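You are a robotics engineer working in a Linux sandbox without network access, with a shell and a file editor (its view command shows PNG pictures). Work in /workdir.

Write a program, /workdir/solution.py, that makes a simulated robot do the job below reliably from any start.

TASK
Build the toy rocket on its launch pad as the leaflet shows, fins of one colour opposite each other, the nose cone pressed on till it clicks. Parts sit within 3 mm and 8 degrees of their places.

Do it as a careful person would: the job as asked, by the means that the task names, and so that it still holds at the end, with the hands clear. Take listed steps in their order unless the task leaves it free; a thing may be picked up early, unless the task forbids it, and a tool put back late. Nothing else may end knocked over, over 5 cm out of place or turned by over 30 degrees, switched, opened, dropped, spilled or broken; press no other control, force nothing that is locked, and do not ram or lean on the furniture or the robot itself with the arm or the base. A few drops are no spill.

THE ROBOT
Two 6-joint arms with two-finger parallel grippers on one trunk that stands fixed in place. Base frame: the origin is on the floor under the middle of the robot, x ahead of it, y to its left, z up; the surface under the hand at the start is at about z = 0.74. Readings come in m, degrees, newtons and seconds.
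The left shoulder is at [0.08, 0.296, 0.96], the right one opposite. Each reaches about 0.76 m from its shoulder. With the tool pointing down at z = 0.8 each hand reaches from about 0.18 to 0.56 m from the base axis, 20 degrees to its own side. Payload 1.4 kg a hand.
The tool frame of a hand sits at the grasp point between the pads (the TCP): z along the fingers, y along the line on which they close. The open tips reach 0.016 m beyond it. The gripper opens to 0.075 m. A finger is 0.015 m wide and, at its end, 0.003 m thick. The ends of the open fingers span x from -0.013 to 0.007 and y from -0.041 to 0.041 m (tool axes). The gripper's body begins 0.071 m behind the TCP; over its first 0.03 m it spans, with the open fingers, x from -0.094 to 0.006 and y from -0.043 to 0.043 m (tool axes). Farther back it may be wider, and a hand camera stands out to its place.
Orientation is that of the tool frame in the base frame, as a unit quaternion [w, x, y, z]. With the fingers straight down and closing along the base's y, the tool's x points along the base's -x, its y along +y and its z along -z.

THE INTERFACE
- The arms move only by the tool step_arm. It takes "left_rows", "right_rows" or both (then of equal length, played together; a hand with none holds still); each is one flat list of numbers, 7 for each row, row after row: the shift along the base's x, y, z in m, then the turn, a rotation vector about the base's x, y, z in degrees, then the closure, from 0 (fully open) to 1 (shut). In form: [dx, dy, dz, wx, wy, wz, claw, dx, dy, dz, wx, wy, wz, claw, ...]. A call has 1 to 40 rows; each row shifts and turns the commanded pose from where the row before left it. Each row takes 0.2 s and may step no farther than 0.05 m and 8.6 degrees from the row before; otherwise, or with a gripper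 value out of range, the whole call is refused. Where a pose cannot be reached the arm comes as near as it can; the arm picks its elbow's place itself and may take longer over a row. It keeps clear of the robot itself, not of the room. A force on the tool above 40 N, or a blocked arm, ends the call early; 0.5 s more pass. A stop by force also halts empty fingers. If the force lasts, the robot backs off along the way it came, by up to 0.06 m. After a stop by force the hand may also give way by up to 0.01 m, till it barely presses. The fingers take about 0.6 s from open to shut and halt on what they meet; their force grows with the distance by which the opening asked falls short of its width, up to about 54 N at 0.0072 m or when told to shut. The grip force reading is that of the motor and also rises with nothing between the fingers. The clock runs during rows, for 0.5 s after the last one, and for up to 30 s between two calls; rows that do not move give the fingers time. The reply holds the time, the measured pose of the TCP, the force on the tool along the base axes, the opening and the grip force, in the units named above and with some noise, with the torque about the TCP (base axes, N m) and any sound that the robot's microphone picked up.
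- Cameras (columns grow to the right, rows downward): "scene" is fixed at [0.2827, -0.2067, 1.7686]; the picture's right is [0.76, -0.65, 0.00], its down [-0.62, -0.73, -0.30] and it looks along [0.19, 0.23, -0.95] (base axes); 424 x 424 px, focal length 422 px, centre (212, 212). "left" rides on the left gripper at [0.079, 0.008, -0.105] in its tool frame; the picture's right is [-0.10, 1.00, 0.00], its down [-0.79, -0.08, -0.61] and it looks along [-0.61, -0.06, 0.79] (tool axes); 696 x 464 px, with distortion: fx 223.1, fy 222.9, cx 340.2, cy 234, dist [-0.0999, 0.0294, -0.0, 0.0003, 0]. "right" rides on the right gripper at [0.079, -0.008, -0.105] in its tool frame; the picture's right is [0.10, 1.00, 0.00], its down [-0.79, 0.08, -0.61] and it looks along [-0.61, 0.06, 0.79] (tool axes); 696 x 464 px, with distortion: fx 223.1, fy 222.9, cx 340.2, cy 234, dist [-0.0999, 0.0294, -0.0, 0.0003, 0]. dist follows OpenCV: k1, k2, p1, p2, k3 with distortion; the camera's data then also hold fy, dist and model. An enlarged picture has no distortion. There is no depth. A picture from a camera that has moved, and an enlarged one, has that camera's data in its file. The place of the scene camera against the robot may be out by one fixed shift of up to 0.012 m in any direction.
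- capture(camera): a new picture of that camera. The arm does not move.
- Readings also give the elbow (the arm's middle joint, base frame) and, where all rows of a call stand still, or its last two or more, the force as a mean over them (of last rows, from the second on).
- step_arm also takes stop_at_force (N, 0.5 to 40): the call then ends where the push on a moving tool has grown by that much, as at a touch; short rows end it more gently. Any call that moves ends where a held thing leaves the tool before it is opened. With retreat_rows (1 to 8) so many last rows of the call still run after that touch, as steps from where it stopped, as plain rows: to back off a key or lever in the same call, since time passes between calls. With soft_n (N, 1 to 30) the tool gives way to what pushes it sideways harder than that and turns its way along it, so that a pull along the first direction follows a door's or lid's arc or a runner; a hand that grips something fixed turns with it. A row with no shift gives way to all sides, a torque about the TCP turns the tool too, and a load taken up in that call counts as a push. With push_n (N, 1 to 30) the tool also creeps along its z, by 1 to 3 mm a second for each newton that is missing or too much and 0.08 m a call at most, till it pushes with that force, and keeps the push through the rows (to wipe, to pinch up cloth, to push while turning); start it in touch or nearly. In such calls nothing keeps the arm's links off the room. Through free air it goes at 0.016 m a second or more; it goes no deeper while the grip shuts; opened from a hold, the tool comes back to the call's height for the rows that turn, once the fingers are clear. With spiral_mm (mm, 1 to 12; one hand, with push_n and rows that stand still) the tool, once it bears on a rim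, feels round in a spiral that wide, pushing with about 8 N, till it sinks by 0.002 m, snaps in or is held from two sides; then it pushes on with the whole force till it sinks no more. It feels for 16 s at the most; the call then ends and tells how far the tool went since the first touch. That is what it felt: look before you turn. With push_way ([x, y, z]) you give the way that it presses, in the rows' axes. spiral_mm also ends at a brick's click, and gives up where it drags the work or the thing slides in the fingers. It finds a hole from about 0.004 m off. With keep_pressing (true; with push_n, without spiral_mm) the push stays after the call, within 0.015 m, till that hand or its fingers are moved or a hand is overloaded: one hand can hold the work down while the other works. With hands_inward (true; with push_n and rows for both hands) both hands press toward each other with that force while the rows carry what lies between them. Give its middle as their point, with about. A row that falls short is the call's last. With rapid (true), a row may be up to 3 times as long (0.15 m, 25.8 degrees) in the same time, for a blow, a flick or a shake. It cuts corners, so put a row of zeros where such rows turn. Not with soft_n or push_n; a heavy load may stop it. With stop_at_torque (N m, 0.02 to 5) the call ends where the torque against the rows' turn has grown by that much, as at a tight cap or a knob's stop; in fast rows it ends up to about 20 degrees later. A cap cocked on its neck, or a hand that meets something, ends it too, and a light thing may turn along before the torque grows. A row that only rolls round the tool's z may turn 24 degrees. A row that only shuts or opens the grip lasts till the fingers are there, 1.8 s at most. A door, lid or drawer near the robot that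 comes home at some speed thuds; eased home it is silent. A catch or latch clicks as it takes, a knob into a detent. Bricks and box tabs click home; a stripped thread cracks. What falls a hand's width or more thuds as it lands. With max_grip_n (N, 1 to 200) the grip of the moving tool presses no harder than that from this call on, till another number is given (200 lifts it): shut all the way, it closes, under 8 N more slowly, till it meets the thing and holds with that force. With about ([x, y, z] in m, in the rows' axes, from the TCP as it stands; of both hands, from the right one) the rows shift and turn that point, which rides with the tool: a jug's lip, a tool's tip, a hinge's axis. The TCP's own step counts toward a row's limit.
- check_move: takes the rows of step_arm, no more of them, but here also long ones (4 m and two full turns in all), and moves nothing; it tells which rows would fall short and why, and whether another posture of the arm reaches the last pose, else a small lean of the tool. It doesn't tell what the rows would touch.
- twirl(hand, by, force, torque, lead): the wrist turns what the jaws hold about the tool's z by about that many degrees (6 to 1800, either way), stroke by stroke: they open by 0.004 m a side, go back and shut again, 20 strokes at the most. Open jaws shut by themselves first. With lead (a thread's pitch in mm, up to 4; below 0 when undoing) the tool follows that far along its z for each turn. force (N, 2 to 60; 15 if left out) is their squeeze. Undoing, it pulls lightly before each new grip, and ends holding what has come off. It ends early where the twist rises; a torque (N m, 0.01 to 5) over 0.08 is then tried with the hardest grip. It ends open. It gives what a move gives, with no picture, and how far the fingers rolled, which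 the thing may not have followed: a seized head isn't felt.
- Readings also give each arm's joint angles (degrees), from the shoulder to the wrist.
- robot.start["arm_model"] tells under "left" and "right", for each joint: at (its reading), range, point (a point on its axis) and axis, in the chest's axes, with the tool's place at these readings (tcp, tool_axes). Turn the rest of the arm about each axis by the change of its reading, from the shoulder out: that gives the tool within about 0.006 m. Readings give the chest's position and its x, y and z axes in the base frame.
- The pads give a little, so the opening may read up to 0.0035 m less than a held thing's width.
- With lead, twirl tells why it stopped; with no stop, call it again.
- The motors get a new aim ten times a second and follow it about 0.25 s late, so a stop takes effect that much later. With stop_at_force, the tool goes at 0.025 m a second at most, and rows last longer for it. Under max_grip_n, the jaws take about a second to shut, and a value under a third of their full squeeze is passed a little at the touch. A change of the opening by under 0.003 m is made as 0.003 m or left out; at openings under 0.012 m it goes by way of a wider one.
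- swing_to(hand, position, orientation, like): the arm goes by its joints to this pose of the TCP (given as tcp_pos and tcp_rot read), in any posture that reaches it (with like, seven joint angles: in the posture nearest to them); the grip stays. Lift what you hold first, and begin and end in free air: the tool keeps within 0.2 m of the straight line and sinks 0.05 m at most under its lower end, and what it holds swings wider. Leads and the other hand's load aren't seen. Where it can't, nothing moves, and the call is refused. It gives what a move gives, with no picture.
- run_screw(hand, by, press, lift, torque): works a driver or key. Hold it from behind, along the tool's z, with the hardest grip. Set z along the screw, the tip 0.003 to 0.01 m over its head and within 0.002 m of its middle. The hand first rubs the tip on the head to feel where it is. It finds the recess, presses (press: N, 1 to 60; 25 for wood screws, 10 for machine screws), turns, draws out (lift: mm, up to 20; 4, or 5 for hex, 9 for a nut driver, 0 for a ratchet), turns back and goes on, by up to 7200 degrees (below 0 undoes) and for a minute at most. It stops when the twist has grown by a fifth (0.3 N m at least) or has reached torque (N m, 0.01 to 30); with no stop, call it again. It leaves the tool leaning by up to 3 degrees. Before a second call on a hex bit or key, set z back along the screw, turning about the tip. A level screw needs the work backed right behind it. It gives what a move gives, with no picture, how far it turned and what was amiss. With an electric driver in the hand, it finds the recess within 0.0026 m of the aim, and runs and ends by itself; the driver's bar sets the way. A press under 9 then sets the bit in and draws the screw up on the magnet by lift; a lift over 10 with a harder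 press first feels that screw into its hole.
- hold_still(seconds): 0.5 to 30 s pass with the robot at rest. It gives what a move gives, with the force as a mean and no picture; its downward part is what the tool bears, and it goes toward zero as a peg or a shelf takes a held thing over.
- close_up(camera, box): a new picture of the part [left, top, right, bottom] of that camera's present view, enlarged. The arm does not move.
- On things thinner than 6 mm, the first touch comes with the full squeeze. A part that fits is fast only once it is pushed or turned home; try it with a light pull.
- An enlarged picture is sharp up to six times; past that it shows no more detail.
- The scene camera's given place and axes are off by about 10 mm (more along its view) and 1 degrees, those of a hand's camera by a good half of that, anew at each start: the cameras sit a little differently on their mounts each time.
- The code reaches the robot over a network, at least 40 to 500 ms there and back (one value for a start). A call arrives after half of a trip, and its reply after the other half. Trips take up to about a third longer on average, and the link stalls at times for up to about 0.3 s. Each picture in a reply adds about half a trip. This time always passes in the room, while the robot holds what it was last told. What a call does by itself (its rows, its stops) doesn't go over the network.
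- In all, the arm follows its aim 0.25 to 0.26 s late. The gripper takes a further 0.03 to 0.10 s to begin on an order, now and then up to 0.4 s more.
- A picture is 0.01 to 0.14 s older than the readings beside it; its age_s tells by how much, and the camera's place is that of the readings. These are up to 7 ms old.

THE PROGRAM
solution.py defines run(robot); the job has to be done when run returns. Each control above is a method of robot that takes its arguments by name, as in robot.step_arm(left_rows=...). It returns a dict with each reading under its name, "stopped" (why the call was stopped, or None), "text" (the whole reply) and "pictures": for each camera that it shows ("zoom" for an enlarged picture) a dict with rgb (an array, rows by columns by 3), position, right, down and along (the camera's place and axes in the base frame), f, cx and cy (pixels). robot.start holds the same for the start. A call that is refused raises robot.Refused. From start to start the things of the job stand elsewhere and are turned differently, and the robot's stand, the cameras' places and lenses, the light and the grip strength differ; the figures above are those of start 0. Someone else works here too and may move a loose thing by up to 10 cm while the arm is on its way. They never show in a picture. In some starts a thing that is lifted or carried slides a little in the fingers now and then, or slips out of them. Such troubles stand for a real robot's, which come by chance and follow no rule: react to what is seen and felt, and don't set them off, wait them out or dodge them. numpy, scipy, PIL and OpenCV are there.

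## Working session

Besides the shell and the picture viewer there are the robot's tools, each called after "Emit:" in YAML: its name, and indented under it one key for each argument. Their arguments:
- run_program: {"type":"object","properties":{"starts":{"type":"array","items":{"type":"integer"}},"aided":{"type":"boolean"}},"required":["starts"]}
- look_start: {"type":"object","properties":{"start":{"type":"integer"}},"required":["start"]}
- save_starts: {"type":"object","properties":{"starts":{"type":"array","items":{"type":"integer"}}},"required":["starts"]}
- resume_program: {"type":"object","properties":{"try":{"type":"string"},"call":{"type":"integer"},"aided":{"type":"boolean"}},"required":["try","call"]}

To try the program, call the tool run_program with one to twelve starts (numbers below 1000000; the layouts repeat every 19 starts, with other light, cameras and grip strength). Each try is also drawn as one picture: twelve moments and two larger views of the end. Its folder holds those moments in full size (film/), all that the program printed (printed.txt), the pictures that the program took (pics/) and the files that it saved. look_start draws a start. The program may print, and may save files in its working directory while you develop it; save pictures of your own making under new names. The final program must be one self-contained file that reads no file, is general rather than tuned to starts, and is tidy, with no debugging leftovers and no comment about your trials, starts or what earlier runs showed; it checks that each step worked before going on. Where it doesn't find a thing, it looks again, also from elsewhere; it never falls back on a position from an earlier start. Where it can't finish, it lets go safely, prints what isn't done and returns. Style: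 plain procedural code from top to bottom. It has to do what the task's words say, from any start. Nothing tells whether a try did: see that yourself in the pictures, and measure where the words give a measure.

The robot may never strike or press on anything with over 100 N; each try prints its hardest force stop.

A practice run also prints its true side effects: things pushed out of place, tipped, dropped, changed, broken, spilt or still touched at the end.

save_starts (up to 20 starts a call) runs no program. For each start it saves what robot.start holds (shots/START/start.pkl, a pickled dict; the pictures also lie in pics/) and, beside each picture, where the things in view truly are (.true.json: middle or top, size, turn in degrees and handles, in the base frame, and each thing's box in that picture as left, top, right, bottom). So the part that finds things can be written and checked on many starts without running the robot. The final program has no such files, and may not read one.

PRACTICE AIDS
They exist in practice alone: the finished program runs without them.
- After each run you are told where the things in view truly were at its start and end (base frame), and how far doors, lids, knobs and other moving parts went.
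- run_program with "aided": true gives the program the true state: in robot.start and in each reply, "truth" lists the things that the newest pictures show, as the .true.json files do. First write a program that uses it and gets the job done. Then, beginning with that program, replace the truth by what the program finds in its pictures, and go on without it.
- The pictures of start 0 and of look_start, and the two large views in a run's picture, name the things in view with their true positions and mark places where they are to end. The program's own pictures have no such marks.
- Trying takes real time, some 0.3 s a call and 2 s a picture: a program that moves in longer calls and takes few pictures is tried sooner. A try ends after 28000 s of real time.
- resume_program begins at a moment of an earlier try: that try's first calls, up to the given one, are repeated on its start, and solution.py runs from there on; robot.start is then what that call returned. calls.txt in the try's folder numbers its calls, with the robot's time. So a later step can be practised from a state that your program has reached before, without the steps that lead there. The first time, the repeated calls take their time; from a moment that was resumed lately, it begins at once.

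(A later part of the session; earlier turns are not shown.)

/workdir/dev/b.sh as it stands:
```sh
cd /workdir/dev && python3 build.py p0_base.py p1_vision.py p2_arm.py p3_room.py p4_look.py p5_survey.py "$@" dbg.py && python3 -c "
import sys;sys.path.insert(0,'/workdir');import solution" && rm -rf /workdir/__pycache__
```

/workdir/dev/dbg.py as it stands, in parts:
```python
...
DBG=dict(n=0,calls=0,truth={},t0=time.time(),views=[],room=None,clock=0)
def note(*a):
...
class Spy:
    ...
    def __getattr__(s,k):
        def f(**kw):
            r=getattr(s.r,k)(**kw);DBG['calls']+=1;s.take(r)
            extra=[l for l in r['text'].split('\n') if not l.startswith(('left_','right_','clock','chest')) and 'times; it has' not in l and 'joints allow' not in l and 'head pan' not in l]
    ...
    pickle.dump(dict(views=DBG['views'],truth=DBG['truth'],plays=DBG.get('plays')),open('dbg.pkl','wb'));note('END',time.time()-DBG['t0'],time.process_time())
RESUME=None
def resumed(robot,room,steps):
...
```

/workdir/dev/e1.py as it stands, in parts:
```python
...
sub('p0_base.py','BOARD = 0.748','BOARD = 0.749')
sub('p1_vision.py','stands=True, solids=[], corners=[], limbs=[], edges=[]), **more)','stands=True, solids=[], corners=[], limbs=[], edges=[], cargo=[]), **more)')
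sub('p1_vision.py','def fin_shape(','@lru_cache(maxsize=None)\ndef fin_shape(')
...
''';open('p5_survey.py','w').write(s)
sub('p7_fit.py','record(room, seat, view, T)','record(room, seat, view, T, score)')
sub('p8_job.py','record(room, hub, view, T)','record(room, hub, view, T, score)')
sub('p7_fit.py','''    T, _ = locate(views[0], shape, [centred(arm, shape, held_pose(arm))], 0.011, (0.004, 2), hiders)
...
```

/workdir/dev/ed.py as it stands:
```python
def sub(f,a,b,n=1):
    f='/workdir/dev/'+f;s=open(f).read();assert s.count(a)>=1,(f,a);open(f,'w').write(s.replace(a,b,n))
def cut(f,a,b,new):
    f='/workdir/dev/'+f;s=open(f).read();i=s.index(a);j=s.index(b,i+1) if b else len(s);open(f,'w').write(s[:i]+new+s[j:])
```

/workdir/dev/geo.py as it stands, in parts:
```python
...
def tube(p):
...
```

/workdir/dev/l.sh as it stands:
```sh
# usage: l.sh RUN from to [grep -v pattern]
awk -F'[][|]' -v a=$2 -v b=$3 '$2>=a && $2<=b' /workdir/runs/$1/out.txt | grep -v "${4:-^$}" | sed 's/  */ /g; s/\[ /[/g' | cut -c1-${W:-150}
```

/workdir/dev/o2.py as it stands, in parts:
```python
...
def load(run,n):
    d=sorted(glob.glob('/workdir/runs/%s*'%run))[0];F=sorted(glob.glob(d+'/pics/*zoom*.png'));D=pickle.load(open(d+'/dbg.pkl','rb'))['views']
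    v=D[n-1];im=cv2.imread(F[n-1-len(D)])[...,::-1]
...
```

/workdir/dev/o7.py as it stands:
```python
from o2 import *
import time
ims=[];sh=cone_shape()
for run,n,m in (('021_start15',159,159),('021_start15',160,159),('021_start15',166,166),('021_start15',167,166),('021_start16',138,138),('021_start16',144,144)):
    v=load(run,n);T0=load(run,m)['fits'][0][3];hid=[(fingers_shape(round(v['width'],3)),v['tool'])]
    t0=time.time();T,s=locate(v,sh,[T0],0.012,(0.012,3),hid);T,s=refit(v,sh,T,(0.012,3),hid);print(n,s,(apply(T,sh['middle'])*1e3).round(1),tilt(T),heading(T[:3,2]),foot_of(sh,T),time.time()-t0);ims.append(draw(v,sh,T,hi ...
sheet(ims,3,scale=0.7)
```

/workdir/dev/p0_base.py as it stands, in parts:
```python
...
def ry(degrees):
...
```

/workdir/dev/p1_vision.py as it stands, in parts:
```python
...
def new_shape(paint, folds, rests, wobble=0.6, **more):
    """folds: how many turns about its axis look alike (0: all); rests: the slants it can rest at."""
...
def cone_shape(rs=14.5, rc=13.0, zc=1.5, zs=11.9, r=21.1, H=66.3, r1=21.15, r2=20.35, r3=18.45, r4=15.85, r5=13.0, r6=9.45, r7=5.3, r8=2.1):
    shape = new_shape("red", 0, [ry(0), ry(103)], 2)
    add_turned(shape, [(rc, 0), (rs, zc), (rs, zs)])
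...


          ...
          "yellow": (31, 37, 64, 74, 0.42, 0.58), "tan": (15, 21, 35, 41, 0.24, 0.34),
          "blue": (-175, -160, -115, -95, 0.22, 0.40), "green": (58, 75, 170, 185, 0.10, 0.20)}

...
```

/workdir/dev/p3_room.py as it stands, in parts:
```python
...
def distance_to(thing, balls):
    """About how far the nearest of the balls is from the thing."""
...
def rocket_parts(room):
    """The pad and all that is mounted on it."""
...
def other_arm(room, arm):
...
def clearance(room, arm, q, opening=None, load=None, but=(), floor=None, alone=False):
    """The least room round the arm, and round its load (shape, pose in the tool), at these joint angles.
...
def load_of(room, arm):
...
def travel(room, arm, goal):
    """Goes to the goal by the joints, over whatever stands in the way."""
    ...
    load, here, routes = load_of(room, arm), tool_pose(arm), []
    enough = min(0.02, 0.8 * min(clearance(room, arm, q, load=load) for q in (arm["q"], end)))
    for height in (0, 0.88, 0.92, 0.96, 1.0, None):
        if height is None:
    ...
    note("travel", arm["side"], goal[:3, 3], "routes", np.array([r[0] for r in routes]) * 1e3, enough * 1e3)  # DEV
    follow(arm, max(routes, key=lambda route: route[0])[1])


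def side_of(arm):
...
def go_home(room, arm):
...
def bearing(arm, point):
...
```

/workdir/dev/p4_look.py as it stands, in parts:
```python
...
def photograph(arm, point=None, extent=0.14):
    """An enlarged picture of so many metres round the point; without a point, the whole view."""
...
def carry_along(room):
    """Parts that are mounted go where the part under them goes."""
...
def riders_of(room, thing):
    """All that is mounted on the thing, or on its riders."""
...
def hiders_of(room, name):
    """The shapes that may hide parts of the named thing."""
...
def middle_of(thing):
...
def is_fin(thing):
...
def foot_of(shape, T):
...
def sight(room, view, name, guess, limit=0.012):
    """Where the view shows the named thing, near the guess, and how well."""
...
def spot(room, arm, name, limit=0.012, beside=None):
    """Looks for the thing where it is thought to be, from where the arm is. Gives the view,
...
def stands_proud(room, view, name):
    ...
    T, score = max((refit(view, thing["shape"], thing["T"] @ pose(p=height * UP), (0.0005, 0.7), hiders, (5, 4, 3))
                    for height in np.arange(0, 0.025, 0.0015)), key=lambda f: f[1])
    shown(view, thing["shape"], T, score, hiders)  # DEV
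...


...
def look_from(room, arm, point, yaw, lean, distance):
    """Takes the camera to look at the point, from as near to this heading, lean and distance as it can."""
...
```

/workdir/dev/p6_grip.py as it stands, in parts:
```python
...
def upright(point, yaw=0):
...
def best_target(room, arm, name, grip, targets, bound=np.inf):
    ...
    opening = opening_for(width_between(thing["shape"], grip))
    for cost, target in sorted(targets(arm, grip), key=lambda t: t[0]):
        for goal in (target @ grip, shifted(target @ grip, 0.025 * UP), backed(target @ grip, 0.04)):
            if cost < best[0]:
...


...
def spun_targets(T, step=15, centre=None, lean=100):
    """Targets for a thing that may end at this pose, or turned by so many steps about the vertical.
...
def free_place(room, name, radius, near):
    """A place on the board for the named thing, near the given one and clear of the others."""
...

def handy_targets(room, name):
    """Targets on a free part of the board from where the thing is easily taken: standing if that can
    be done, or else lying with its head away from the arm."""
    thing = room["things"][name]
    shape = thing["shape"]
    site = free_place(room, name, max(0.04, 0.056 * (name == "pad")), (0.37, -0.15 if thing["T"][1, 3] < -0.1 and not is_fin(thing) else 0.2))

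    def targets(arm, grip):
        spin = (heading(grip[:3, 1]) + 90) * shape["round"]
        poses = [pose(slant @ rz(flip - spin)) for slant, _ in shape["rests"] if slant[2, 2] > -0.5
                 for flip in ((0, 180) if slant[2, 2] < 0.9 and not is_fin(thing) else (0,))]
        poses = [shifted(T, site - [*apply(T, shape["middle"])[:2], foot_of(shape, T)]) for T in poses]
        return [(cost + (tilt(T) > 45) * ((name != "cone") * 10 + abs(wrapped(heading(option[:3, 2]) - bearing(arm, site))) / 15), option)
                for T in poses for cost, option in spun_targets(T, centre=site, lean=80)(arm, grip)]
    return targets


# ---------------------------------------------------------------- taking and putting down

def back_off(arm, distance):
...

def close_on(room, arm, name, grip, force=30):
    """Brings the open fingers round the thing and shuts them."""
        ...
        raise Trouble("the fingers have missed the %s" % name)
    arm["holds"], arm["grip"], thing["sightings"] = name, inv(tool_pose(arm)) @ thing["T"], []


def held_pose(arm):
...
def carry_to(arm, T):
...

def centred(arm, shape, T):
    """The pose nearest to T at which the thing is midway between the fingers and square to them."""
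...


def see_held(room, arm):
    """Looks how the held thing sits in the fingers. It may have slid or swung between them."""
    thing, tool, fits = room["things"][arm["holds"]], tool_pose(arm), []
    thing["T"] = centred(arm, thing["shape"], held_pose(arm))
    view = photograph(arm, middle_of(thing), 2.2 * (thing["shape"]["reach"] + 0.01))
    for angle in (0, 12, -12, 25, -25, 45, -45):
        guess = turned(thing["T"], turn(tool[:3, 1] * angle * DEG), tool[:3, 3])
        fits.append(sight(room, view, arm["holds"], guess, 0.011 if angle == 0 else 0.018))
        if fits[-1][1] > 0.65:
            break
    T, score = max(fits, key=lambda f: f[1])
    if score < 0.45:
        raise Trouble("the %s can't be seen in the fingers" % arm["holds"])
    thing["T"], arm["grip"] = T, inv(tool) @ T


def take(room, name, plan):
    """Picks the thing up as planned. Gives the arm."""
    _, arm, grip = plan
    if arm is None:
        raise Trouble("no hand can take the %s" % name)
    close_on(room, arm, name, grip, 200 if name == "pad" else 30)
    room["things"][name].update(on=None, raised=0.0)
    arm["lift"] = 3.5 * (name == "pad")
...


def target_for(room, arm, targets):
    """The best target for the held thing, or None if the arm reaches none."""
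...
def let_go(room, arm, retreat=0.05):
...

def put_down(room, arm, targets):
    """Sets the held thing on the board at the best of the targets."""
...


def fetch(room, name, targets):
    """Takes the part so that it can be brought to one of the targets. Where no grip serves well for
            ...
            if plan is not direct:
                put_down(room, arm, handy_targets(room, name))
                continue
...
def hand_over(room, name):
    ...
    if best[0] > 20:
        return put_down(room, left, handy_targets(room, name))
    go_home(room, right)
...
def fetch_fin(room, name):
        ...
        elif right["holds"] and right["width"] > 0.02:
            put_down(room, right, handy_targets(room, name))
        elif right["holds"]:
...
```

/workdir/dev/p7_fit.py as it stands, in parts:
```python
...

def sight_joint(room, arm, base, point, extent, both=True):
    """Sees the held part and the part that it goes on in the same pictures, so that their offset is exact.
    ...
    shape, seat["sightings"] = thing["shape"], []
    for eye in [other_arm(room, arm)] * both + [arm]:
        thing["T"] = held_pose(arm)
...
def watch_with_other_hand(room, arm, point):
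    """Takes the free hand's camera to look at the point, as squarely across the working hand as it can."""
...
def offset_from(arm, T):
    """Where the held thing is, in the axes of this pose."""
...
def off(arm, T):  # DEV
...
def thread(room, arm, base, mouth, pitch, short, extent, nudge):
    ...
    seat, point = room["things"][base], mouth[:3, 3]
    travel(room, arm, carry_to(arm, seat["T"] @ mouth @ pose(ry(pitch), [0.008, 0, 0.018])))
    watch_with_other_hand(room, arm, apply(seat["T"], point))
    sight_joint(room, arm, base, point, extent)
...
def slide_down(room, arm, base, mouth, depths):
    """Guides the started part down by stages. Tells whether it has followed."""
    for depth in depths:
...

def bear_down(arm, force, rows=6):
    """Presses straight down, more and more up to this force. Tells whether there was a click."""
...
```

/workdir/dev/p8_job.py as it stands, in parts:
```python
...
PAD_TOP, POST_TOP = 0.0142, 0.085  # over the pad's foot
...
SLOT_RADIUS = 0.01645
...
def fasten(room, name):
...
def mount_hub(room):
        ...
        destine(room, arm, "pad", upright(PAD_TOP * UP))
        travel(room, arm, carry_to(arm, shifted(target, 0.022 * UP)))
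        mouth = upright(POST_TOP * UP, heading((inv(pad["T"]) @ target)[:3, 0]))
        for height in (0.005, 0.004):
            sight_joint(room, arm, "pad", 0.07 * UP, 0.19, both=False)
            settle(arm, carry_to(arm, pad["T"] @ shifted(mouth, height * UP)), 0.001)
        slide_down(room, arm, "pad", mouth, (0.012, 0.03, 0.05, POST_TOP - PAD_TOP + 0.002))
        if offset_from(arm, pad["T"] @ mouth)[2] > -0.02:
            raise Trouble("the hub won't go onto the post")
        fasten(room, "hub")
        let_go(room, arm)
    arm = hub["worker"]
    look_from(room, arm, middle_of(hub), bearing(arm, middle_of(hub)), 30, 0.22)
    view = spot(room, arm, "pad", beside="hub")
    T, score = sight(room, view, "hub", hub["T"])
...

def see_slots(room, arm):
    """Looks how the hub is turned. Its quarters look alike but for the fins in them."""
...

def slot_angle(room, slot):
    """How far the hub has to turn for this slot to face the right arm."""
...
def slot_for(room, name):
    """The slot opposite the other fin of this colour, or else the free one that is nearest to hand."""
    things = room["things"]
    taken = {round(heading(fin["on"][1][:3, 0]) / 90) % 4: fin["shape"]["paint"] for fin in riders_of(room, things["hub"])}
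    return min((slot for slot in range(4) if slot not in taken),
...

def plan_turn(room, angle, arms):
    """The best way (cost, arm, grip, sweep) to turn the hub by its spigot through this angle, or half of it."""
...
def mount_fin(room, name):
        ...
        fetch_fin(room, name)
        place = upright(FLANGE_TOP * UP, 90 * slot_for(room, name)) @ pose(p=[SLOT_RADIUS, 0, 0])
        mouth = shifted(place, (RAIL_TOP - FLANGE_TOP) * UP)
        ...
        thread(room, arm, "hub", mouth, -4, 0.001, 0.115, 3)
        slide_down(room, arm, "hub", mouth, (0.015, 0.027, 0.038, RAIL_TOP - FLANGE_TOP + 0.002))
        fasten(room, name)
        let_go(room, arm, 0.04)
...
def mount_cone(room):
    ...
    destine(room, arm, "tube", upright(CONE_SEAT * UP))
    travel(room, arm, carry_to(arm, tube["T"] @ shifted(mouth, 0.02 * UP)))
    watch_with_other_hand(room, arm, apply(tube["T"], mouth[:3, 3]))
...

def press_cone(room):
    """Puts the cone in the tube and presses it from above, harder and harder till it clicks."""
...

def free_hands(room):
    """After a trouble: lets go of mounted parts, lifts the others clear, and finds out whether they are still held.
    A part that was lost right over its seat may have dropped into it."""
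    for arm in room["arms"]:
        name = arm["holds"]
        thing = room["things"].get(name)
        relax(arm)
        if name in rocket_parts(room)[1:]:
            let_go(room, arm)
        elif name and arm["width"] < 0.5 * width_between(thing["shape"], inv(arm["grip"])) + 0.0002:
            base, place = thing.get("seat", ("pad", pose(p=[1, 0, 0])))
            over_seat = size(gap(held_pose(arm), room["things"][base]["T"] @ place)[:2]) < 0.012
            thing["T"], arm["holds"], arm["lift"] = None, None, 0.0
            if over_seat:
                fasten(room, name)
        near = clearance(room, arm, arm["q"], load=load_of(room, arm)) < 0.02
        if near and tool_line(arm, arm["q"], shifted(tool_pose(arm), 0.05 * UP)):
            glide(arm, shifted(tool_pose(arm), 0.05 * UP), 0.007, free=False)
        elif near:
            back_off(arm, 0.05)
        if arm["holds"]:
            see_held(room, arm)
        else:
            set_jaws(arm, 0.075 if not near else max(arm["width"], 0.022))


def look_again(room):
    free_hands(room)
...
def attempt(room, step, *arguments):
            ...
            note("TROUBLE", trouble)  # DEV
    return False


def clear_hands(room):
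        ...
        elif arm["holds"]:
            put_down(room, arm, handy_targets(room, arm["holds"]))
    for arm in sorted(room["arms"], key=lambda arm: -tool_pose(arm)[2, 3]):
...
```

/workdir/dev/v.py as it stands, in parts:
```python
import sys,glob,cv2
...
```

View /workdir/dev/a.png

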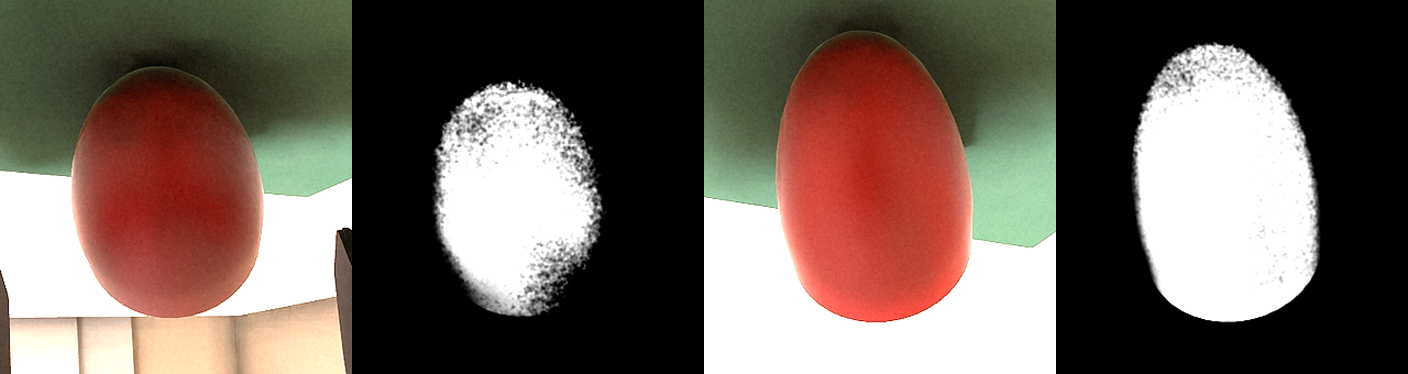

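```bash
cd /workdir/dev && python3 - <<'E'
from ed import *
sub('p1_vision.py','shape = new_shape("red", 0, [ry(0), ry(103)], 2)','shape = new_shape("gloss", 0, [ry(0), ry(103)], 2, sign="red")')
sub('p1_vision.py','''"green": (58, 75, 170, 185, 0.10, 0.20)}''','''"green": (58, 75, 170, 185, 0.10, 0.20),
          "gloss": (-30, -18, 14, 22, 0.22, 0.40)}  # gloss: the cone's red, which mirrors the room at its rim''')
E
python3 o7.py
```

```text
159 0.9403151350966599 [376.5 254.  764.4] 102.39024094121984 -147.99445153775326 0.7446781597063591 0.07305145263671875
160 0.8334306650050348 [378.3 253.6 764.3] 102.98201244382302 -147.48038953878282 0.7445578534449471 0.07557916641235352
166 0.9215201265448902 [377.  252.7 764.8] 102.5871809934105 -147.966158667257 0.745021741180277 0.08387327194213867
167 0.8388783939561898 [377.9 254.4 764.1] 103.34153159969107 -147.55740236807185 0.7443160297345489 0.08062458038330078
138 0.9677858057236799 [410.  214.3 771.9] 103.64043508797346 61.02882619518644 0.7522699913217746 0.10142803192138672
144 0.9617245277991119 [410.4 213.8 772.1] 103.53317152045985 60.91283516158649 0.7524757353071267 0.11207818984985352
```

View /workdir/dev/a.png

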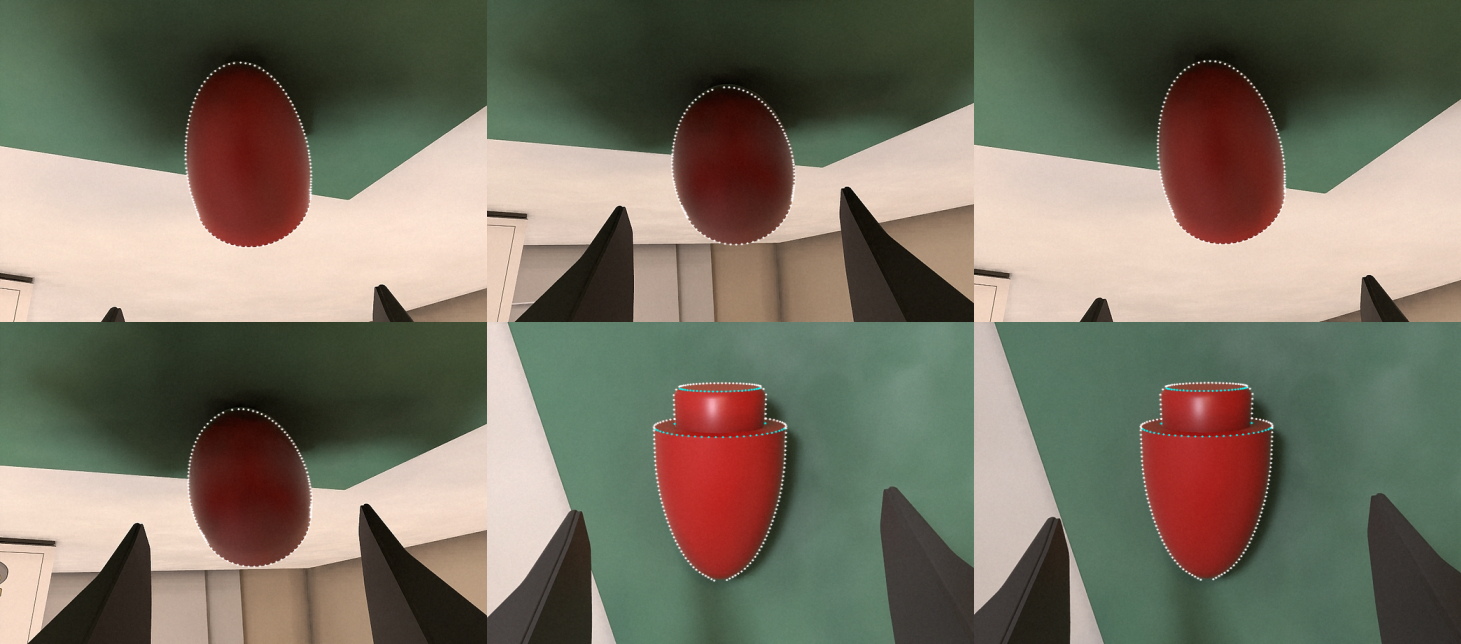

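```bash
cd /workdir/dev && cat > x9.py <<'E'
def run(robot):
    def go(tag,**k):
        r=robot.step_arm(**k)
        print(tag,r['left_tcp_pos'],r['right_tcp_pos'],[l[:200] for l in r['text'].split('\n') if 'reach' in l or 'command' in l])
        return r
    r=go('a',left_rows=[0,-0.03,0,0,0,0,0]*6)
    r=go('b',right_rows=[0,0.03,0,0,0,0,0]*16)
    go('r0',right_rows=[0,0,0,0,0,0,0]*2)
    go('l0',left_rows=[0,0,0,0,0,0,0]*2)
    go('l0',left_rows=[0,0,0,0,0,0,0]*2)
    go('l-',left_rows=[0,-0.01,0,0,0,0,0]*2)
    go('l0',left_rows=[0,0,0,0,0,0,0]*2)
    go('r+',right_rows=[0,0.04,0,0,0,0,0]*2)
    go('r0',right_rows=[0,0,0,0,0,0,0]*2)
    go('l0',left_rows=[0,0,0,0,0,0,0]*2)
    go('lsmall',left_rows=[0,0.001,0,0,0,0,0]*3)
    go('r-',right_rows=[0,-0.04,0,0,0,0,0]*2)
    go('l+',left_rows=[0,0.04,0,0,0,0,0]*2)
E
cp x9.py /workdir/solution.py
```

```text
(no output)
```

Emit:
run_program:
  starts: [0]

```text
start 0: the program ran to its end; ended at 16 s after 13 calls; force stops 0; side effects: none; picture: runs/022_start0/film.png
truly, at the start (base frame, m): launch pad middle [0.506, 0.139, 0.791], turned -101.0 degrees; fin hub middle [0.334, 0.049, 0.782], turned 176.0 degrees; yellow rocket fin middle [0.432, -0.074, 0.775], turned 178.0 degrees; blue rocket fin middle [0.431, -0.11, 0.775], turned 178.0 degrees; yellow rocket fin middle [0.43, -0.146, 0.775], turned 178.0 degrees; blue rocket fin middle [0.428, -0.182, 0.775], turned 178.0 degrees; rocket body tube middle [0.505, 0.363, 0.796], turned -22.0 degrees; nose cone middle [0.331, 0.306, 0.769], turned -128.0 degrees; green project board middle [0.426, 0.062, 0.744], turned -92.0 degrees; fin holder middle [0.429, -0.128, 0.756], turned -92.0 degrees
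truly, at the end (base frame, m): launch pad middle [0.506, 0.139, 0.791], turned -101.0 degrees; fin hub middle [0.334, 0.049, 0.782], turned 176.0 degrees; yellow rocket fin middle [0.432, -0.074, 0.775], turned 178.0 degrees; blue rocket fin middle [0.431, -0.11, 0.775], turned 178.0 degrees; yellow rocket fin middle [0.43, -0.146, 0.775], turned 178.0 degrees; blue rocket fin middle [0.428, -0.182, 0.775], turned 178.0 degrees; rocket body tube middle [0.505, 0.363, 0.796], turned -22.0 degrees; nose cone middle [0.331, 0.306, 0.769], turned -128.0 degrees; fin holder middle [0.429, -0.128, 0.756], turned -92.0 degrees; green project board middle [0.426, 0.062, 0.744], turned -92.0 degrees
a [0.3161, 0.0594, 1.0034] [0.285, -0.4225, 0.9698] []
b [0.3131, 0.0603, 1.0046] [0.2858, -0.0859, 0.9698] ['right hand out of reach, approached as far as the arm can: row 12 (row 12: the arm would meet the other arm; short by 0.019 m and 0.0 degrees)']
r0 [0.3131, 0.0603, 1.0047] [0.2845, -0.0864, 0.9703] []
l0 [0.3131, 0.0604, 1.0048] [0.2845, -0.0864, 0.9703] []
l0 [0.3131, 0.0604, 1.0048] [0.2845, -0.0863, 0.9704] []
l- [0.3131, 0.0604, 1.0049] [0.2846, -0.0863, 0.9704] ['left hand out of reach, approached as far as the arm can: row 1 (row 1: the arm would meet the other arm; short by 0.009 m and 0.0 degrees)']
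l0 [0.3132, 0.0604, 1.0049] [0.2846, -0.0862, 0.9705] []
r+ [0.3133, 0.0604, 1.0049] [0.2847, -0.0862, 0.9705] ['right hand out of reach, approached as far as the arm can: row 1 (row 1: the arm would meet the other arm; short by 0.041 m and 0.0 degrees)']
r0 [0.3133, 0.0604, 1.005] [0.2847, -0.0861, 0.9705] []
l0 [0.3134, 0.0604, 1.005] [0.2848, -0.0861, 0.9706] []
lsmall [0.3143, 0.0609, 1.0049] [0.2848, -0.086, 0.9706] []
r- [0.3143, 0.0609, 1.0049] [0.2852, -0.1591, 0.9709] []
l+ [0.3145, 0.1368, 1.004] [0.2853, -0.1616, 0.9702] []
```

```bash
cd /workdir/dev && W=170 sh l.sh 021_start16 90 140 "search\|fingers\|err\|slack\|travel" | head -34; W=170 sh l.sh 021_start9 66 73 "search\|fingers\|err\|slack\|travel" | head; python3 v.py 021_start16 3 0.6 54 55 56
```

```text
[92|53] at grip hub [0.25 -0.111 -0.219]
[94|53] width 27.9 of 28.8 26.1
[96|54] sight hub right [0.549 0.315 0.333 0.351 0.193 0.236] [1.7 0.4 1.4 -0. -2.1 -0.5]
[96|54] sight hub right [0.291 0.265 0.26 0.217 0.262 0.279] [15.1 -0.6 9.7 -3. -0.2 0.9]
[96|54] sight hub right [0.441 0.268 0.299 0.307 0.293 0.295] [-4.3 -0.2 -8.1 0.2 1.5 1.6]
[96|54] sight hub right [0.248 0.249 0.176 0.184 0.137 0.248] [14.7 -4. -26.2 -20.3 0.9 -39.8]
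[96|54] sight hub right [0.422 0.102 0.314 0.358 0.327 0.38 ] [-10.4 -2.1 -13.5 -3.7 1.8 0.6]
[96|54] sight hub right [0.137 0.139 0.154 0.206 0.129 0.127] [17.9 -4.5 -23.1 -12.7 -0. -9. ]
[96|54] sight hub right [0.202 0.187 0.202 0.223 0.203 0.208] [-12.8 -0.6 -9. 8.8 1.1 -10.9]
[96|54] target hub 2.78
[99|55] sight pad right [0.738] [-1.7 -3. 1.5 -0.4 -0. 0. ]
[99|55] part 0.717 [0.9 1.2 -3. 0.9 -1.1 0.7] [-27.2 -1. 63.2]
[106|56] sight pad right [0.752] [-0.592 0.176 -0.096 -0.36 -0.662 0.005]
[106|56] part 0.698 [-0.034 0.009 0.149 0.02 0.122 0.126] [-27.2 -1. 63. ]
[113|56] slide 0.012 [-0.9 4.3 10.6 2.1 0.7 0.1] [-0.5, 1.3, 6.6]
[113|56] TROUBLE the hub won't go onto the post
[118|57] sight hub right [0.642 0.484 0.199 0.436 0.506 0.466] [-1.3 -0.8 -0. 1.3 -0.2 0.5]
[118|57] sight hub right [0.388 0.229 0.349 0.388 0.304 0.341] [-13.3 3.2 -17.6 -1.4 5.3 -2.5]
[118|57] sight hub right [0.404 0.307 0.289 0.345 0.415 0.219] [-1.1 0.6 -4.1 7.2 -1.7 26.9]
[118|57] sight hub right [0.236 0.24 0.265 0.265 0.289 0.239] [-11. -1.3 -7. -11.9 11. 26.2]
[118|57] sight hub right [0.311 0.332 0.418 0.388 0.364 0.289] [8. -8.3 -24.6 7.5 -3.6 10.9]
[118|57] sight hub right [0.172 0.142 0.191 0.191 0.238 0.156] [-17.8 11.3 -31. -18. 8.5 24.7]
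[118|57] sight hub right [0.18 0.231 0.199 0.224 0.176 0.216] [3.8 -4.9 -0.9 -28.6 12.4 -30.4]
[125|62] moved [-11. 3.4 20.3] [-6.8 2.9 -3. ]
[126|62] floor 49.6 far 0.50755084 cpu 85.7
[126|62] target hub 2.74
[128|63] sight pad right [0.733] [-0.1 -1.6 0.3 0.1 -0.6 0. ]
[128|63] part 0.692 [1.1 2. -0.2 -0. 0.2 -0.1] [-27.9 -1. 62.9]
[135|64] sight pad right [0.761] [0.435 0.229 0.31 0.133 0.212 -0.001]
[135|64] part 0.699 [-0.166 -0.146 0.44 -0.152 0.249 0.184] [-27.8 -0.8 62.5]
[137|64] slide 0.012 [-2.2 -0.6 0.4 -0. 0.5 -0. ] [-0.7, 0.6, 0.2]
[138|64] slide 0.03 [-2.6 -0.6 1.2 -0. 0.6 -0. ] [0.0, -0.1, 0.6]
[139|64] slide 0.05 [-3.2 -0. 2.2 0.1 0.6 -0.1] [0.8, -0.4, 1.5]
[140|64] slide 0.0728 [-3.5 -0.7 0.5 -0. 0.7 0.1] [-0.4, -1.7, 2.6]
[69|40] sight pad left [0.939] [-0.3 0.4 -1.5 -0.5 0.9 -0. ]
[69|40] CHECKPOINT 2 69
[69|40] plan hub 1.08 left [0.127 -0.229 -0.965] [0. 0. 40.]
[72|41] sight hub left [0. 0. 0. 0. 0. 0.] [-16.8 6.7 -1.4 -0.3 -0.3 -30. ]
[72|41] TROUBLE the hub is not where it was
```

View /workdir/dev/a.png

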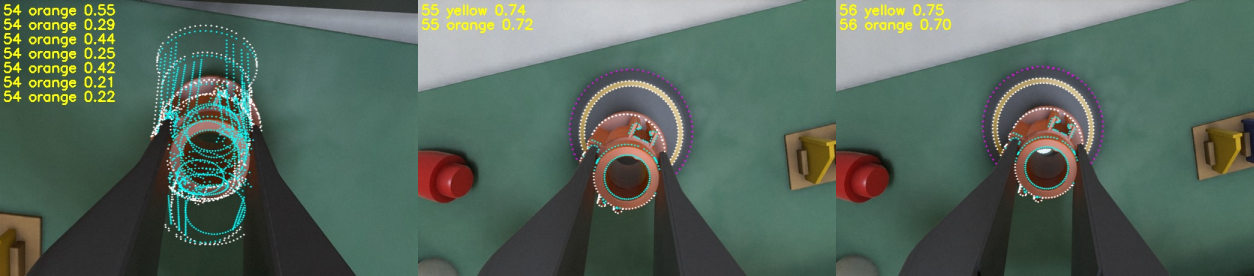

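```bash
cd /workdir/dev && python3 - <<'E'
from ed import *
# ---- travel guard
sub('p3_room.py','''    enough = min(0.02, 0.8 * min(clearance(room, arm, q, load=load) for q in (arm["q"], end)))
''','''    first, last = (clearance(room, arm, q, load=load) for q in (arm["q"], end))
    enough = min(0.02, min(first, last) - 0.2 * abs(min(first, last)))
''')
sub('p3_room.py','''    follow(arm, max(routes, key=lambda route: route[0])[1])
''','''    least, path = max(routes, key=lambda route: route[0])
    if least < min(first, 0) - 0.012:
        raise Trouble("the %s arm's way is blocked" % arm["side"])
    follow(arm, path)
''')
sub('p4_look.py','np.arange(0, 0.025, 0.0015)','np.arange(0, 0.044, 0.0015)')
# ---- grips
sub('p6_grip.py','''    for cost, target in sorted(targets(arm, grip), key=lambda t: t[0]):
''','''    options = [(cost + room["doubt"] * room["dice"].random(), target) for cost, target in targets(arm, grip)]
    for cost, target in sorted(options, key=lambda t: t[0]):
''')
cut('p6_grip.py','def handy_targets','# ---------------------------------------------------------------- taking','''def handy_targets(room, name):
    """Targets on a free part of the board from where the thing is easily taken: standing if that can
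    be done, or else lying with its head away from the arm. The cone's head is to point away from the pad."""
    thing = room["things"][name]
    shape = thing["shape"]
    site = free_place(room, name, max(0.04, 0.056 * (name == "pad")), (0.37, -0.17 if thing["T"][1, 3] < -0.1 and not is_fin(thing) else 0.23))

    def targets(arm, grip):
        spin = (heading(grip[:3, 1]) + 90) * shape["round"]
        away = heading(site - room["things"]["pad"]["T"][:3, 3]) if name == "cone" else bearing(arm, site)
        poses = [pose(slant @ rz(flip - spin)) for slant, _ in shape["rests"] if slant[2, 2] > -0.5
                 for flip in ((0, 180) if slant[2, 2] < 0.9 and not is_fin(thing) else (0,))]
        poses = [shifted(T, site - [*apply(T, shape["middle"])[:2], foot_of(shape, T)]) for T in poses]
        return [(cost + (tilt(T) > 45) * ((name != "cone") * 10 + abs(wrapped(heading(option[:3, 2]) - away)) / 15), option)
                for T in poses for cost, option in spun_targets(T, centre=site, lean=80)(arm, grip)]
    return targets


''')
sub('p6_grip.py','''def close_on(''','''def get_clear(room, arm):
    """Takes the hand out of a tight place. From among the parts it goes upwards; else the way that gives room."""
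    here, load, outward = tool_pose(arm), load_of(room, arm), np.array([0, side_of(arm), 0])
    if clearance(room, arm, arm["q"], load=load) > 0.02:
        return
    ways = [UP, UP - here[:3, 2], UP + outward, UP + unit(arm["points"][1] - here[:3, 3]), outward]
    paths = [path for path in (tool_line(arm, arm["q"], shifted(here, 0.06 * unit(way)), 0.007) for way in ways) if path]
    if clearance(room, arm, arm["q"], load=load, alone=True) > 0.004:
        paths.sort(key=lambda path: -min(0.015, clearance(room, arm, path[-1], load=load)))
    if paths:
        follow(arm, paths[0], free=False)


def close_on(''')
sub('p6_grip.py','''def centred(''','''def carry(room, arm, T):
    """Brings the held thing to this pose, with the other arm out of the way."""
    go_home(room, other_arm(room, arm))
    travel(room, arm, carry_to(arm, T))


def centred(''')
cut('p6_grip.py','def see_held','def take(','''def see_held(room, arm):
    """Looks how the held thing sits in the fingers, for it may have slid or swung between them.
    Tells whether it is seen there."""
    thing, tool, fits = room["things"][arm["holds"]], tool_pose(arm), []
    thing["T"] = centred(arm, thing["shape"], held_pose(arm))
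    view = photograph(arm, middle_of(thing) - 0.008 * UP, 2.2 * (thing["shape"]["reach"] + 0.016))
    for sunk, angle in [(0, 0), (0.014, 0), (0.028, 0), (0, 15), (0, -15), (0.014, 25), (0.014, -25), (0, 35), (0, -35), (0, 60), (0, -60)]:
        guess = turned(shifted(thing["T"], -sunk * UP), turn(tool[:3, 1] * angle * DEG), tool[:3, 3])
        fits.append(sight(room, view, arm["holds"], centred(arm, thing["shape"], guess), 0.011 if angle == 0 else 0.018))
        if fits[-1][1] > 0.65:
            break
    T, score = max(fits, key=lambda f: f[1])
    if score > 0.45:
        thing["T"], arm["grip"] = T, inv(tool) @ T
    return score > 0.45


def held_well(room, arm):
    """Looks whether the held thing is still well between the pads."""
    return see_held(room, arm) and distance_to(room["things"][arm["holds"]], np.r_[tool_pose(arm)[:3, 3], 0][None]) < 0.007


''')
sub('p6_grip.py','''    see_held(room, arm)
    return arm
''','''    if not see_held(room, arm):
        raise Trouble("the %s can't be seen in the fingers" % name)
    return arm
''')
cut('p6_grip.py','def put_down','def fetch(','''def put_down(room, arm, targets=None):
    """Sets the held thing on the board at the best of the targets, or else in a handy way. One that
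    isn't seen in the fingers goes down in steps till it is felt to touch."""
    name = arm["holds"]
    target = target_for(room, arm, targets or handy_targets(room, name))
    if target is None:
        raise Trouble("the %s can't be set down" % name)
    carry(room, arm, shifted(target, 0.035 * UP))
    for height in [0.008] if see_held(room, arm) else np.arange(0.028, 0, -0.007):
        settle(arm, carry_to(arm, shifted(target, height * UP)), 0.003, 3)
        if held_pose(arm)[2, 3] > target[2, 3] + height + 0.004:
            break
    glide(arm, carry_to(arm, shifted(target, (height - 0.012) * UP)), 0.005, free=False)
    note("put down", gap(held_pose(arm), target) / [MM, MM, MM, DEG, DEG, DEG])  # DEV
    let_go(room, arm)
    spot(room, arm, name)


''')
s=open('p6_grip.py').read().replace('put_down(room, arm, handy_targets(room, name))','put_down(room, arm)').replace('put_down(room, left, handy_targets(room, name))','put_down(room, left)').replace('put_down(room, right, handy_targets(room, name))','put_down(room, right)');open('p6_grip.py','w').write(s)
# ---- fitting
sub('p7_fit.py','''    travel(room, arm, carry_to(arm, seat["T"] @ mouth @ pose(ry(pitch), [0.008, 0, 0.018])))
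''','''    carry(room, arm, seat["T"] @ mouth @ pose(ry(pitch), [0.008, 0, 0.018]))
''')
sub('p7_fit.py','def sight_joint(room, arm, base, point, extent, both=True):','def sight_joint(room, arm, base, point, extent):')
sub('p7_fit.py','for eye in [other_arm(room, arm)] * both + [arm]:','for eye in (other_arm(room, arm), arm):')
sub('p7_fit.py','''def bear_down(''','''def ease_in(room, arm, base, mouth, extent):
    """Starts the held part, upright, into a fit that has a lead-in."""
    seat, point = room["things"][base], mouth[:3, 3]
    carry(room, arm, seat["T"] @ shifted(mouth, 0.022 * UP))
    watch_with_other_hand(room, arm, apply(seat["T"], point))
    sight_joint(room, arm, base, point, extent)
    note("first seen", off(arm, seat["T"] @ mouth))  # DEV
    for _ in range(4):
        for _ in range(4):
            settle(arm, carry_to(arm, seat["T"] @ shifted(mouth, 0.004 * UP)), 0.0008, 3)
            sight_joint(room, arm, base, point, extent)
            note("hover", off(arm, seat["T"] @ mouth))  # DEV
            if size(offset_from(arm, seat["T"] @ mouth)[:2]) < 0.0018:
                break
        slide_down(room, arm, base, mouth, (0.006, 0.014))
        relax(arm)
        sight_joint(room, arm, base, point, extent)
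        note("DOWN", arm["holds"], off(arm, seat["T"] @ mouth))  # DEV
        x, y, z = offset_from(arm, seat["T"] @ mouth)
        if z < -0.005 and np.hypot(x, y) < 0.004:
            return
        glide(arm, shifted(tool_pose(arm), (0.012 - min(z, 0)) * UP), free=False)
    raise Trouble("the %s won't go onto the %s" % (arm["holds"], base))


def bear_down(''')
sub('p7_fit.py','''    """Guides the started part down by stages. Tells whether it has followed."""''','''    """Guides the part down by stages, as far as it follows. Gives the depth that it has reached."""''')
sub('p7_fit.py','''            return False
    return True
''','''            break
    return depth - offset_from(arm, goal)[2]
''')
# ---- job
cut('p8_job.py','''        travel(room, arm, carry_to(arm, shifted(target, 0.022 * UP)))''','''        fasten(room, "hub")''','''        mouth = upright(POST_TOP * UP, heading((inv(pad["T"]) @ target)[:3, 0]))
        ease_in(room, arm, "pad", mouth, 0.22)
        if slide_down(room, arm, "pad", mouth, (0.03, 0.05, POST_TOP - PAD_TOP + 0.002)) < 0.025:
            raise Trouble("the hub won't slide down the post")
''')
sub('p8_job.py','''    arm = hub["worker"]
    look_from(''','''    arm = hub["worker"]
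    go_home(room, other_arm(room, arm))
    look_from(''')
cut('p8_job.py','def see_slots','def slot_angle','''def slot_place(slot):
    return upright(FLANGE_TOP * UP, 90 * slot) @ pose(p=[SLOT_RADIUS, 0, 0])


def slots_taken(room):
    """The colour of the fin in each of the hub's slots that has one."""
    fins = [rider for rider in riders_of(room, room["things"]["hub"]) if is_fin(rider)]
    return {round(heading(fin["on"][1][:3, 0]) / 90) % 4: fin["shape"]["paint"] for fin in fins}


def slot_colours(room, view, slot):
    """Votes for what the view shows in this slot: a yellow fin, a blue one or none."""
    things, eye = room["things"], view["T"][:3, 3]
    blade = block(np.arange(9, 42, 2), [0], np.arange(3, 43, 2))
    points = apply(things["hub"]["T"] @ slot_place(slot), blade[blade[:, 0] + blade[:, 2] < 56] * MM)
    hiders = [(shape, T, 1) for shape, T in [*hiders_of(room, "hub"), (things["hub"]["shape"], things["hub"]["T"])] if "fin" not in shape]
    hiders += [(fin_shape("blue"), things["hub"]["T"] @ slot_place(slot + k), 9) for k in (1, 2, 3)]
    for shape, T, far in hiders:
        points = points[~blocked(shape["solids"], apply(inv(T), eye), apply(inv(T), points), far, -0.001)]
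    u, v = project(view, points).astype(int).T
    inside = (u >= 0) & (u < view["rgb"].shape[1]) & (v >= 0) & (v < view["rgb"].shape[0])
    shares = {paint: cv2.dilate(paint_share(view["rgb"], paint), np.ones((7, 7)))[v[inside], u[inside]] for paint in ("yellow", "blue")}
    return {None: np.sum(1 - np.maximum(*shares.values())), **{paint: share.sum() for paint, share in shares.items()}}


def see_slots(room, arm):
    """Looks how the hub is turned. Its quarters look alike but for the fins in them."""
    view, taken = spot(room, arm, "hub", 0.02), slots_taken(room)
    votes = [slot_colours(room, view, slot) for slot in range(4)]
    scores = [sum(votes[(slot + quarter) % 4][taken.get(slot)] for slot in range(4)) + 25 * (quarter == 0) for quarter in range(4)]
    note("quarters", np.array(scores), taken, np.array([list(v.values()) for v in votes]).round().astype(int).tolist())  # DEV
    for fin in filter(is_fin, riders_of(room, room["things"]["hub"])):
        fin["on"] = "hub", pose(rz(90 * np.argmax(scores))) @ fin["on"][1]
    carry_along(room)


''')
cut('p8_job.py','''    things = room["things"]
    taken = {round''','def plan_turn','''    taken, paint = slots_taken(room), room["things"][name]["shape"]["paint"]
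    return min((slot for slot in range(4) if slot not in taken),
               key=lambda slot: (taken.get((slot + 2) % 4) != paint, abs(slot_angle(room, slot))))


''')
sub('p8_job.py','place = upright(FLANGE_TOP * UP, 90 * slot_for(room, name)) @ pose(p=[SLOT_RADIUS, 0, 0])','place = slot_place(slot_for(room, name))')
sub('p8_job.py','''        slide_down(room, arm, "hub", mouth, (0.015, 0.027, 0.038, RAIL_TOP - FLANGE_TOP + 0.002))
''','''        if slide_down(room, arm, "hub", mouth, (0.015, 0.027, 0.038, RAIL_TOP - FLANGE_TOP + 0.002)) < 0.012:
            raise Trouble("the %s won't slide down its slot" % name)
''')
cut('p8_job.py','''    travel(room, arm, carry_to(arm, tube["T"] @ shifted(mouth, 0.02 * UP)))''','def press_cone','''    ease_in(room, arm, "tube", mouth, 0.17)
    fasten(room, "cone")
    let_go(room, arm)


''')
cut('p8_job.py','def free_hands','def look_again','''def free_hands(room):
    """After a trouble: lets go of mounted parts, lifts the others clear, and finds out whether they are still held.
    A part that was lost right over its seat may have dropped into it. One that is held badly is set down."""
    for arm in sorted(room["arms"][::(-1) ** room["doubt"]], key=lambda arm: bool(arm["holds"])):
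        name = arm["holds"]
        thing = room["things"].get(name)
        relax(arm)
        if name in rocket_parts(room)[1:]:
            let_go(room, arm)
        elif name and arm["width"] < 0.5 * arm["held width"]:
            base, place = thing.get("seat", ("pad", pose(p=[1, 0, 0])))
            over_seat = size(gap(held_pose(arm), room["things"][base]["T"] @ place)[:2]) < 0.012
            thing["T"], arm["holds"], arm["lift"] = None, None, 0.0
            if over_seat:
                fasten(room, name)
        get_clear(room, arm)
    for arm in room["arms"]:
        if arm["holds"] and (not held_well(room, arm) or room["doubt"] == 3):
            put_down(room, arm)
        elif not arm["holds"]:
            set_jaws(arm, 0.05)


''')
sub('p6_grip.py','''    arm["holds"], arm["grip"], thing["sightings"] = name, inv(tool_pose(arm)) @ thing["T"], []
''','''    arm.update(holds=name, grip=inv(tool_pose(arm)) @ thing["T"], held_width=arm["width"])
    thing["sightings"] = []
''')
sub('p8_job.py','arm["held width"]','arm["held_width"]')
sub('p8_job.py','''put_down(room, arm, handy_targets(room, arm["holds"]))''','put_down(room, arm)')
sub('dbg.py','''            r=getattr(s.r,k)(**kw)''','''            if DBG['calls']>CAP:raise KeyError('cap')
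            r=getattr(s.r,k)(**kw)''')
sub('dbg.py','RESUME=None','CAP=1100\nRESUME=None')
E
sh b.sh p6_grip.py p7_fit.py p8_job.py && cat > o8.py <<'E'
import sys,pickle,time,glob
from o2 import load
sys.path.insert(0,'/workdir');import solution as S
from solution import *
S.note=lambda *a:None
for run,ck,ns in (('021_start3',7,(63,76,86,89,92,95)),('021_start9',5,(70,73,76,79,89,139,224,237)),('021_start15',9,(80,83,165))):
    room=pickle.load(open('/workdir/runs/%s/ck_%d.pkl'%(run,ck),'rb'))[0];th=room['things']
    for n in ns:
        v=load(run,n);th['hub']['T']=v['fits'][0][3];carry_along(room)
        S.hiders_of=lambda r,n:[(fingers_shape(round(v['width'],3)),v['tool'])]+([(th['tube']['shape'],th['tube']['T'])] if th['tube']['on'] else [])
        print(run,n,[[int(x) for x in S.slot_colours(room,v,k).values()] for k in range(4)])
E
python3 o8.py
```

```text
021_start3 63 [[227, 0, 0], [136, 0, 97], [0, 0, 0], [216, 0, 0]]
021_start3 76 [[14, 35, 186], [23, 0, 154], [122, 0, 0], [207, 27, 0]]
021_start3 86 [[2, 204, 0], [54, 0, 180], [0, 0, 0], [235, 0, 0]]
021_start3 89 [[30, 186, 0], [0, 3, 220], [1, 233, 0], [0, 0, 0]]
021_start3 92 [[0, 234, 0], [0, 0, 0], [25, 190, 0], [44, 11, 166]]
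021_start3 95 [[217, 0, 0], [221, 0, 0], [140, 0, 93], [0, 0, 0]]
021_start9 70 [[235, 0, 0], [0, 0, 0], [234, 0, 0], [213, 7, 0]]
021_start9 73 [[176, 58, 0], [219, 0, 0], [235, 0, 0], [0, 0, 0]]
021_start9 76 [[11, 223, 0], [0, 0, 0], [162, 72, 0], [206, 12, 0]]
021_start9 79 [[234, 0, 0], [218, 0, 0], [234, 0, 0], [0, 0, 0]]
021_start9 89 [[235, 0, 0], [0, 0, 0], [234, 0, 0], [224, 1, 0]]
021_start9 139 [[208, 26, 0], [0, 0, 0], [216, 18, 0], [209, 16, 0]]
021_start9 224 [[162, 0, 0], [145, 0, 0], [155, 79, 0], [219, 15, 0]]
021_start9 237 [[222, 0, 0], [148, 86, 0], [0, 0, 0], [235, 0, 0]]
021_start15 80 [[87, 2, 0], [210, 24, 0], [12, 222, 0], [21, 0, 0]]
021_start15 83 [[209, 25, 0], [201, 33, 0], [16, 34, 0], [63, 0, 0]]
021_start15 165 [[1, 233, 0], [0, 0, 0], [6, 228, 0], [0, 0, 222]]
```

```bash
cd /workdir/runs && for s in 3 9 15 13; do echo $s $(ls 021_start$s/pics/*zoom*.png | wc -l) $(ls 021_start$s/v | wc -l) $(ls 021_start$s/pics/*zoom*.png | sed -n '1p;2p;$p' | xargs -n1 basename); done; grep -n "close_up" 021_start3/calls.txt | sed -n '1,3p;$p' | cut -c1-150; df -h /workdir | tail -1
```

```text
3 515 515 005_zoom.png 006_zoom.png 999_zoom.png
9 370 370 005_zoom.png 006_zoom.png 998_zoom.png
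15 201 201 005_zoom.png 006_zoom.png 651_zoom.png
13 119 119 005_zoom.png 006_zoom.png 394_zoom.png
4:4 9.8 s close_up
5:5 10.3 s close_up
6:6 10.6 s close_up
1686:1686 2733.9 s close_up
/dev/vda        252G  3.9G   78G   5% /
```

```bash
cd /workdir/dev && sed -i "s|F=sorted(glob.glob(d+'/pics/\*zoom\*.png'));|F=sorted(glob.glob(d+'/pics/*zoom*.png'),key=lambda f:int(f.split('/')[-1].split('_')[0]));|" o2.py && python3 o8.py
```

```text
021_start3 63 [[202, 24, 0], [167, 67, 0], [0, 0, 0], [164, 51, 0]]
021_start3 76 [[0, 235, 0], [143, 34, 0], [0, 122, 0], [195, 39, 0]]
021_start3 86 [[0, 207, 0], [0, 0, 235], [0, 0, 0], [202, 32, 0]]
021_start3 89 [[0, 217, 0], [14, 0, 205], [0, 235, 0], [0, 0, 0]]
021_start3 92 [[0, 235, 0], [0, 0, 0], [0, 216, 0], [195, 24, 0]]
021_start3 95 [[0, 217, 0], [7, 0, 213], [0, 235, 0], [0, 0, 0]]
021_start9 70 [[203, 31, 0], [0, 0, 0], [199, 35, 0], [0, 221, 0]]
021_start9 73 [[200, 34, 0], [195, 23, 0], [208, 26, 0], [0, 0, 0]]
021_start9 76 [[202, 32, 0], [0, 0, 0], [200, 34, 0], [0, 220, 0]]
021_start9 79 [[200, 34, 0], [195, 23, 0], [207, 27, 0], [0, 0, 0]]
021_start9 89 [[174, 60, 0], [0, 0, 0], [177, 57, 0], [0, 226, 0]]
021_start9 139 [[174, 60, 0], [0, 0, 0], [179, 55, 0], [0, 226, 0]]
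021_start9 224 [[147, 14, 0], [136, 8, 0], [198, 36, 0], [2, 232, 0]]
021_start9 237 [[0, 0, 222], [202, 32, 0], [0, 0, 0], [0, 234, 0]]
021_start15 80 [[87, 2, 0], [210, 24, 0], [12, 222, 0], [21, 0, 0]]
021_start15 83 [[209, 25, 0], [201, 33, 0], [16, 34, 0], [63, 0, 0]]
021_start15 165 [[1, 233, 0], [0, 0, 0], [6, 228, 0], [0, 0, 222]]
```

```bash
cd /workdir/dev && sh b.sh p6_grip.py p7_fit.py p8_job.py && cat > end.py <<'E'
import sys,glob,pickle
import numpy as np
# last true places seen in each run
for d in sorted(glob.glob('/workdir/runs/%s_start*'%sys.argv[1])):
    print(d.split('/')[-1],open(d+'/printed.txt').read().strip().split('\n')[-1][:100])
E
ls /workdir/runs/021_start1
```

```text
calls.txt
ck_1.pkl
ck_10.pkl
ck_2.pkl
ck_3.pkl
ck_4.pkl
ck_5.pkl
ck_6.pkl
ck_7.pkl
ck_8.pkl
ck_9.pkl
dbg.pkl
film
film.png
out.txt
pics
printed.txt
solution.py
v
```

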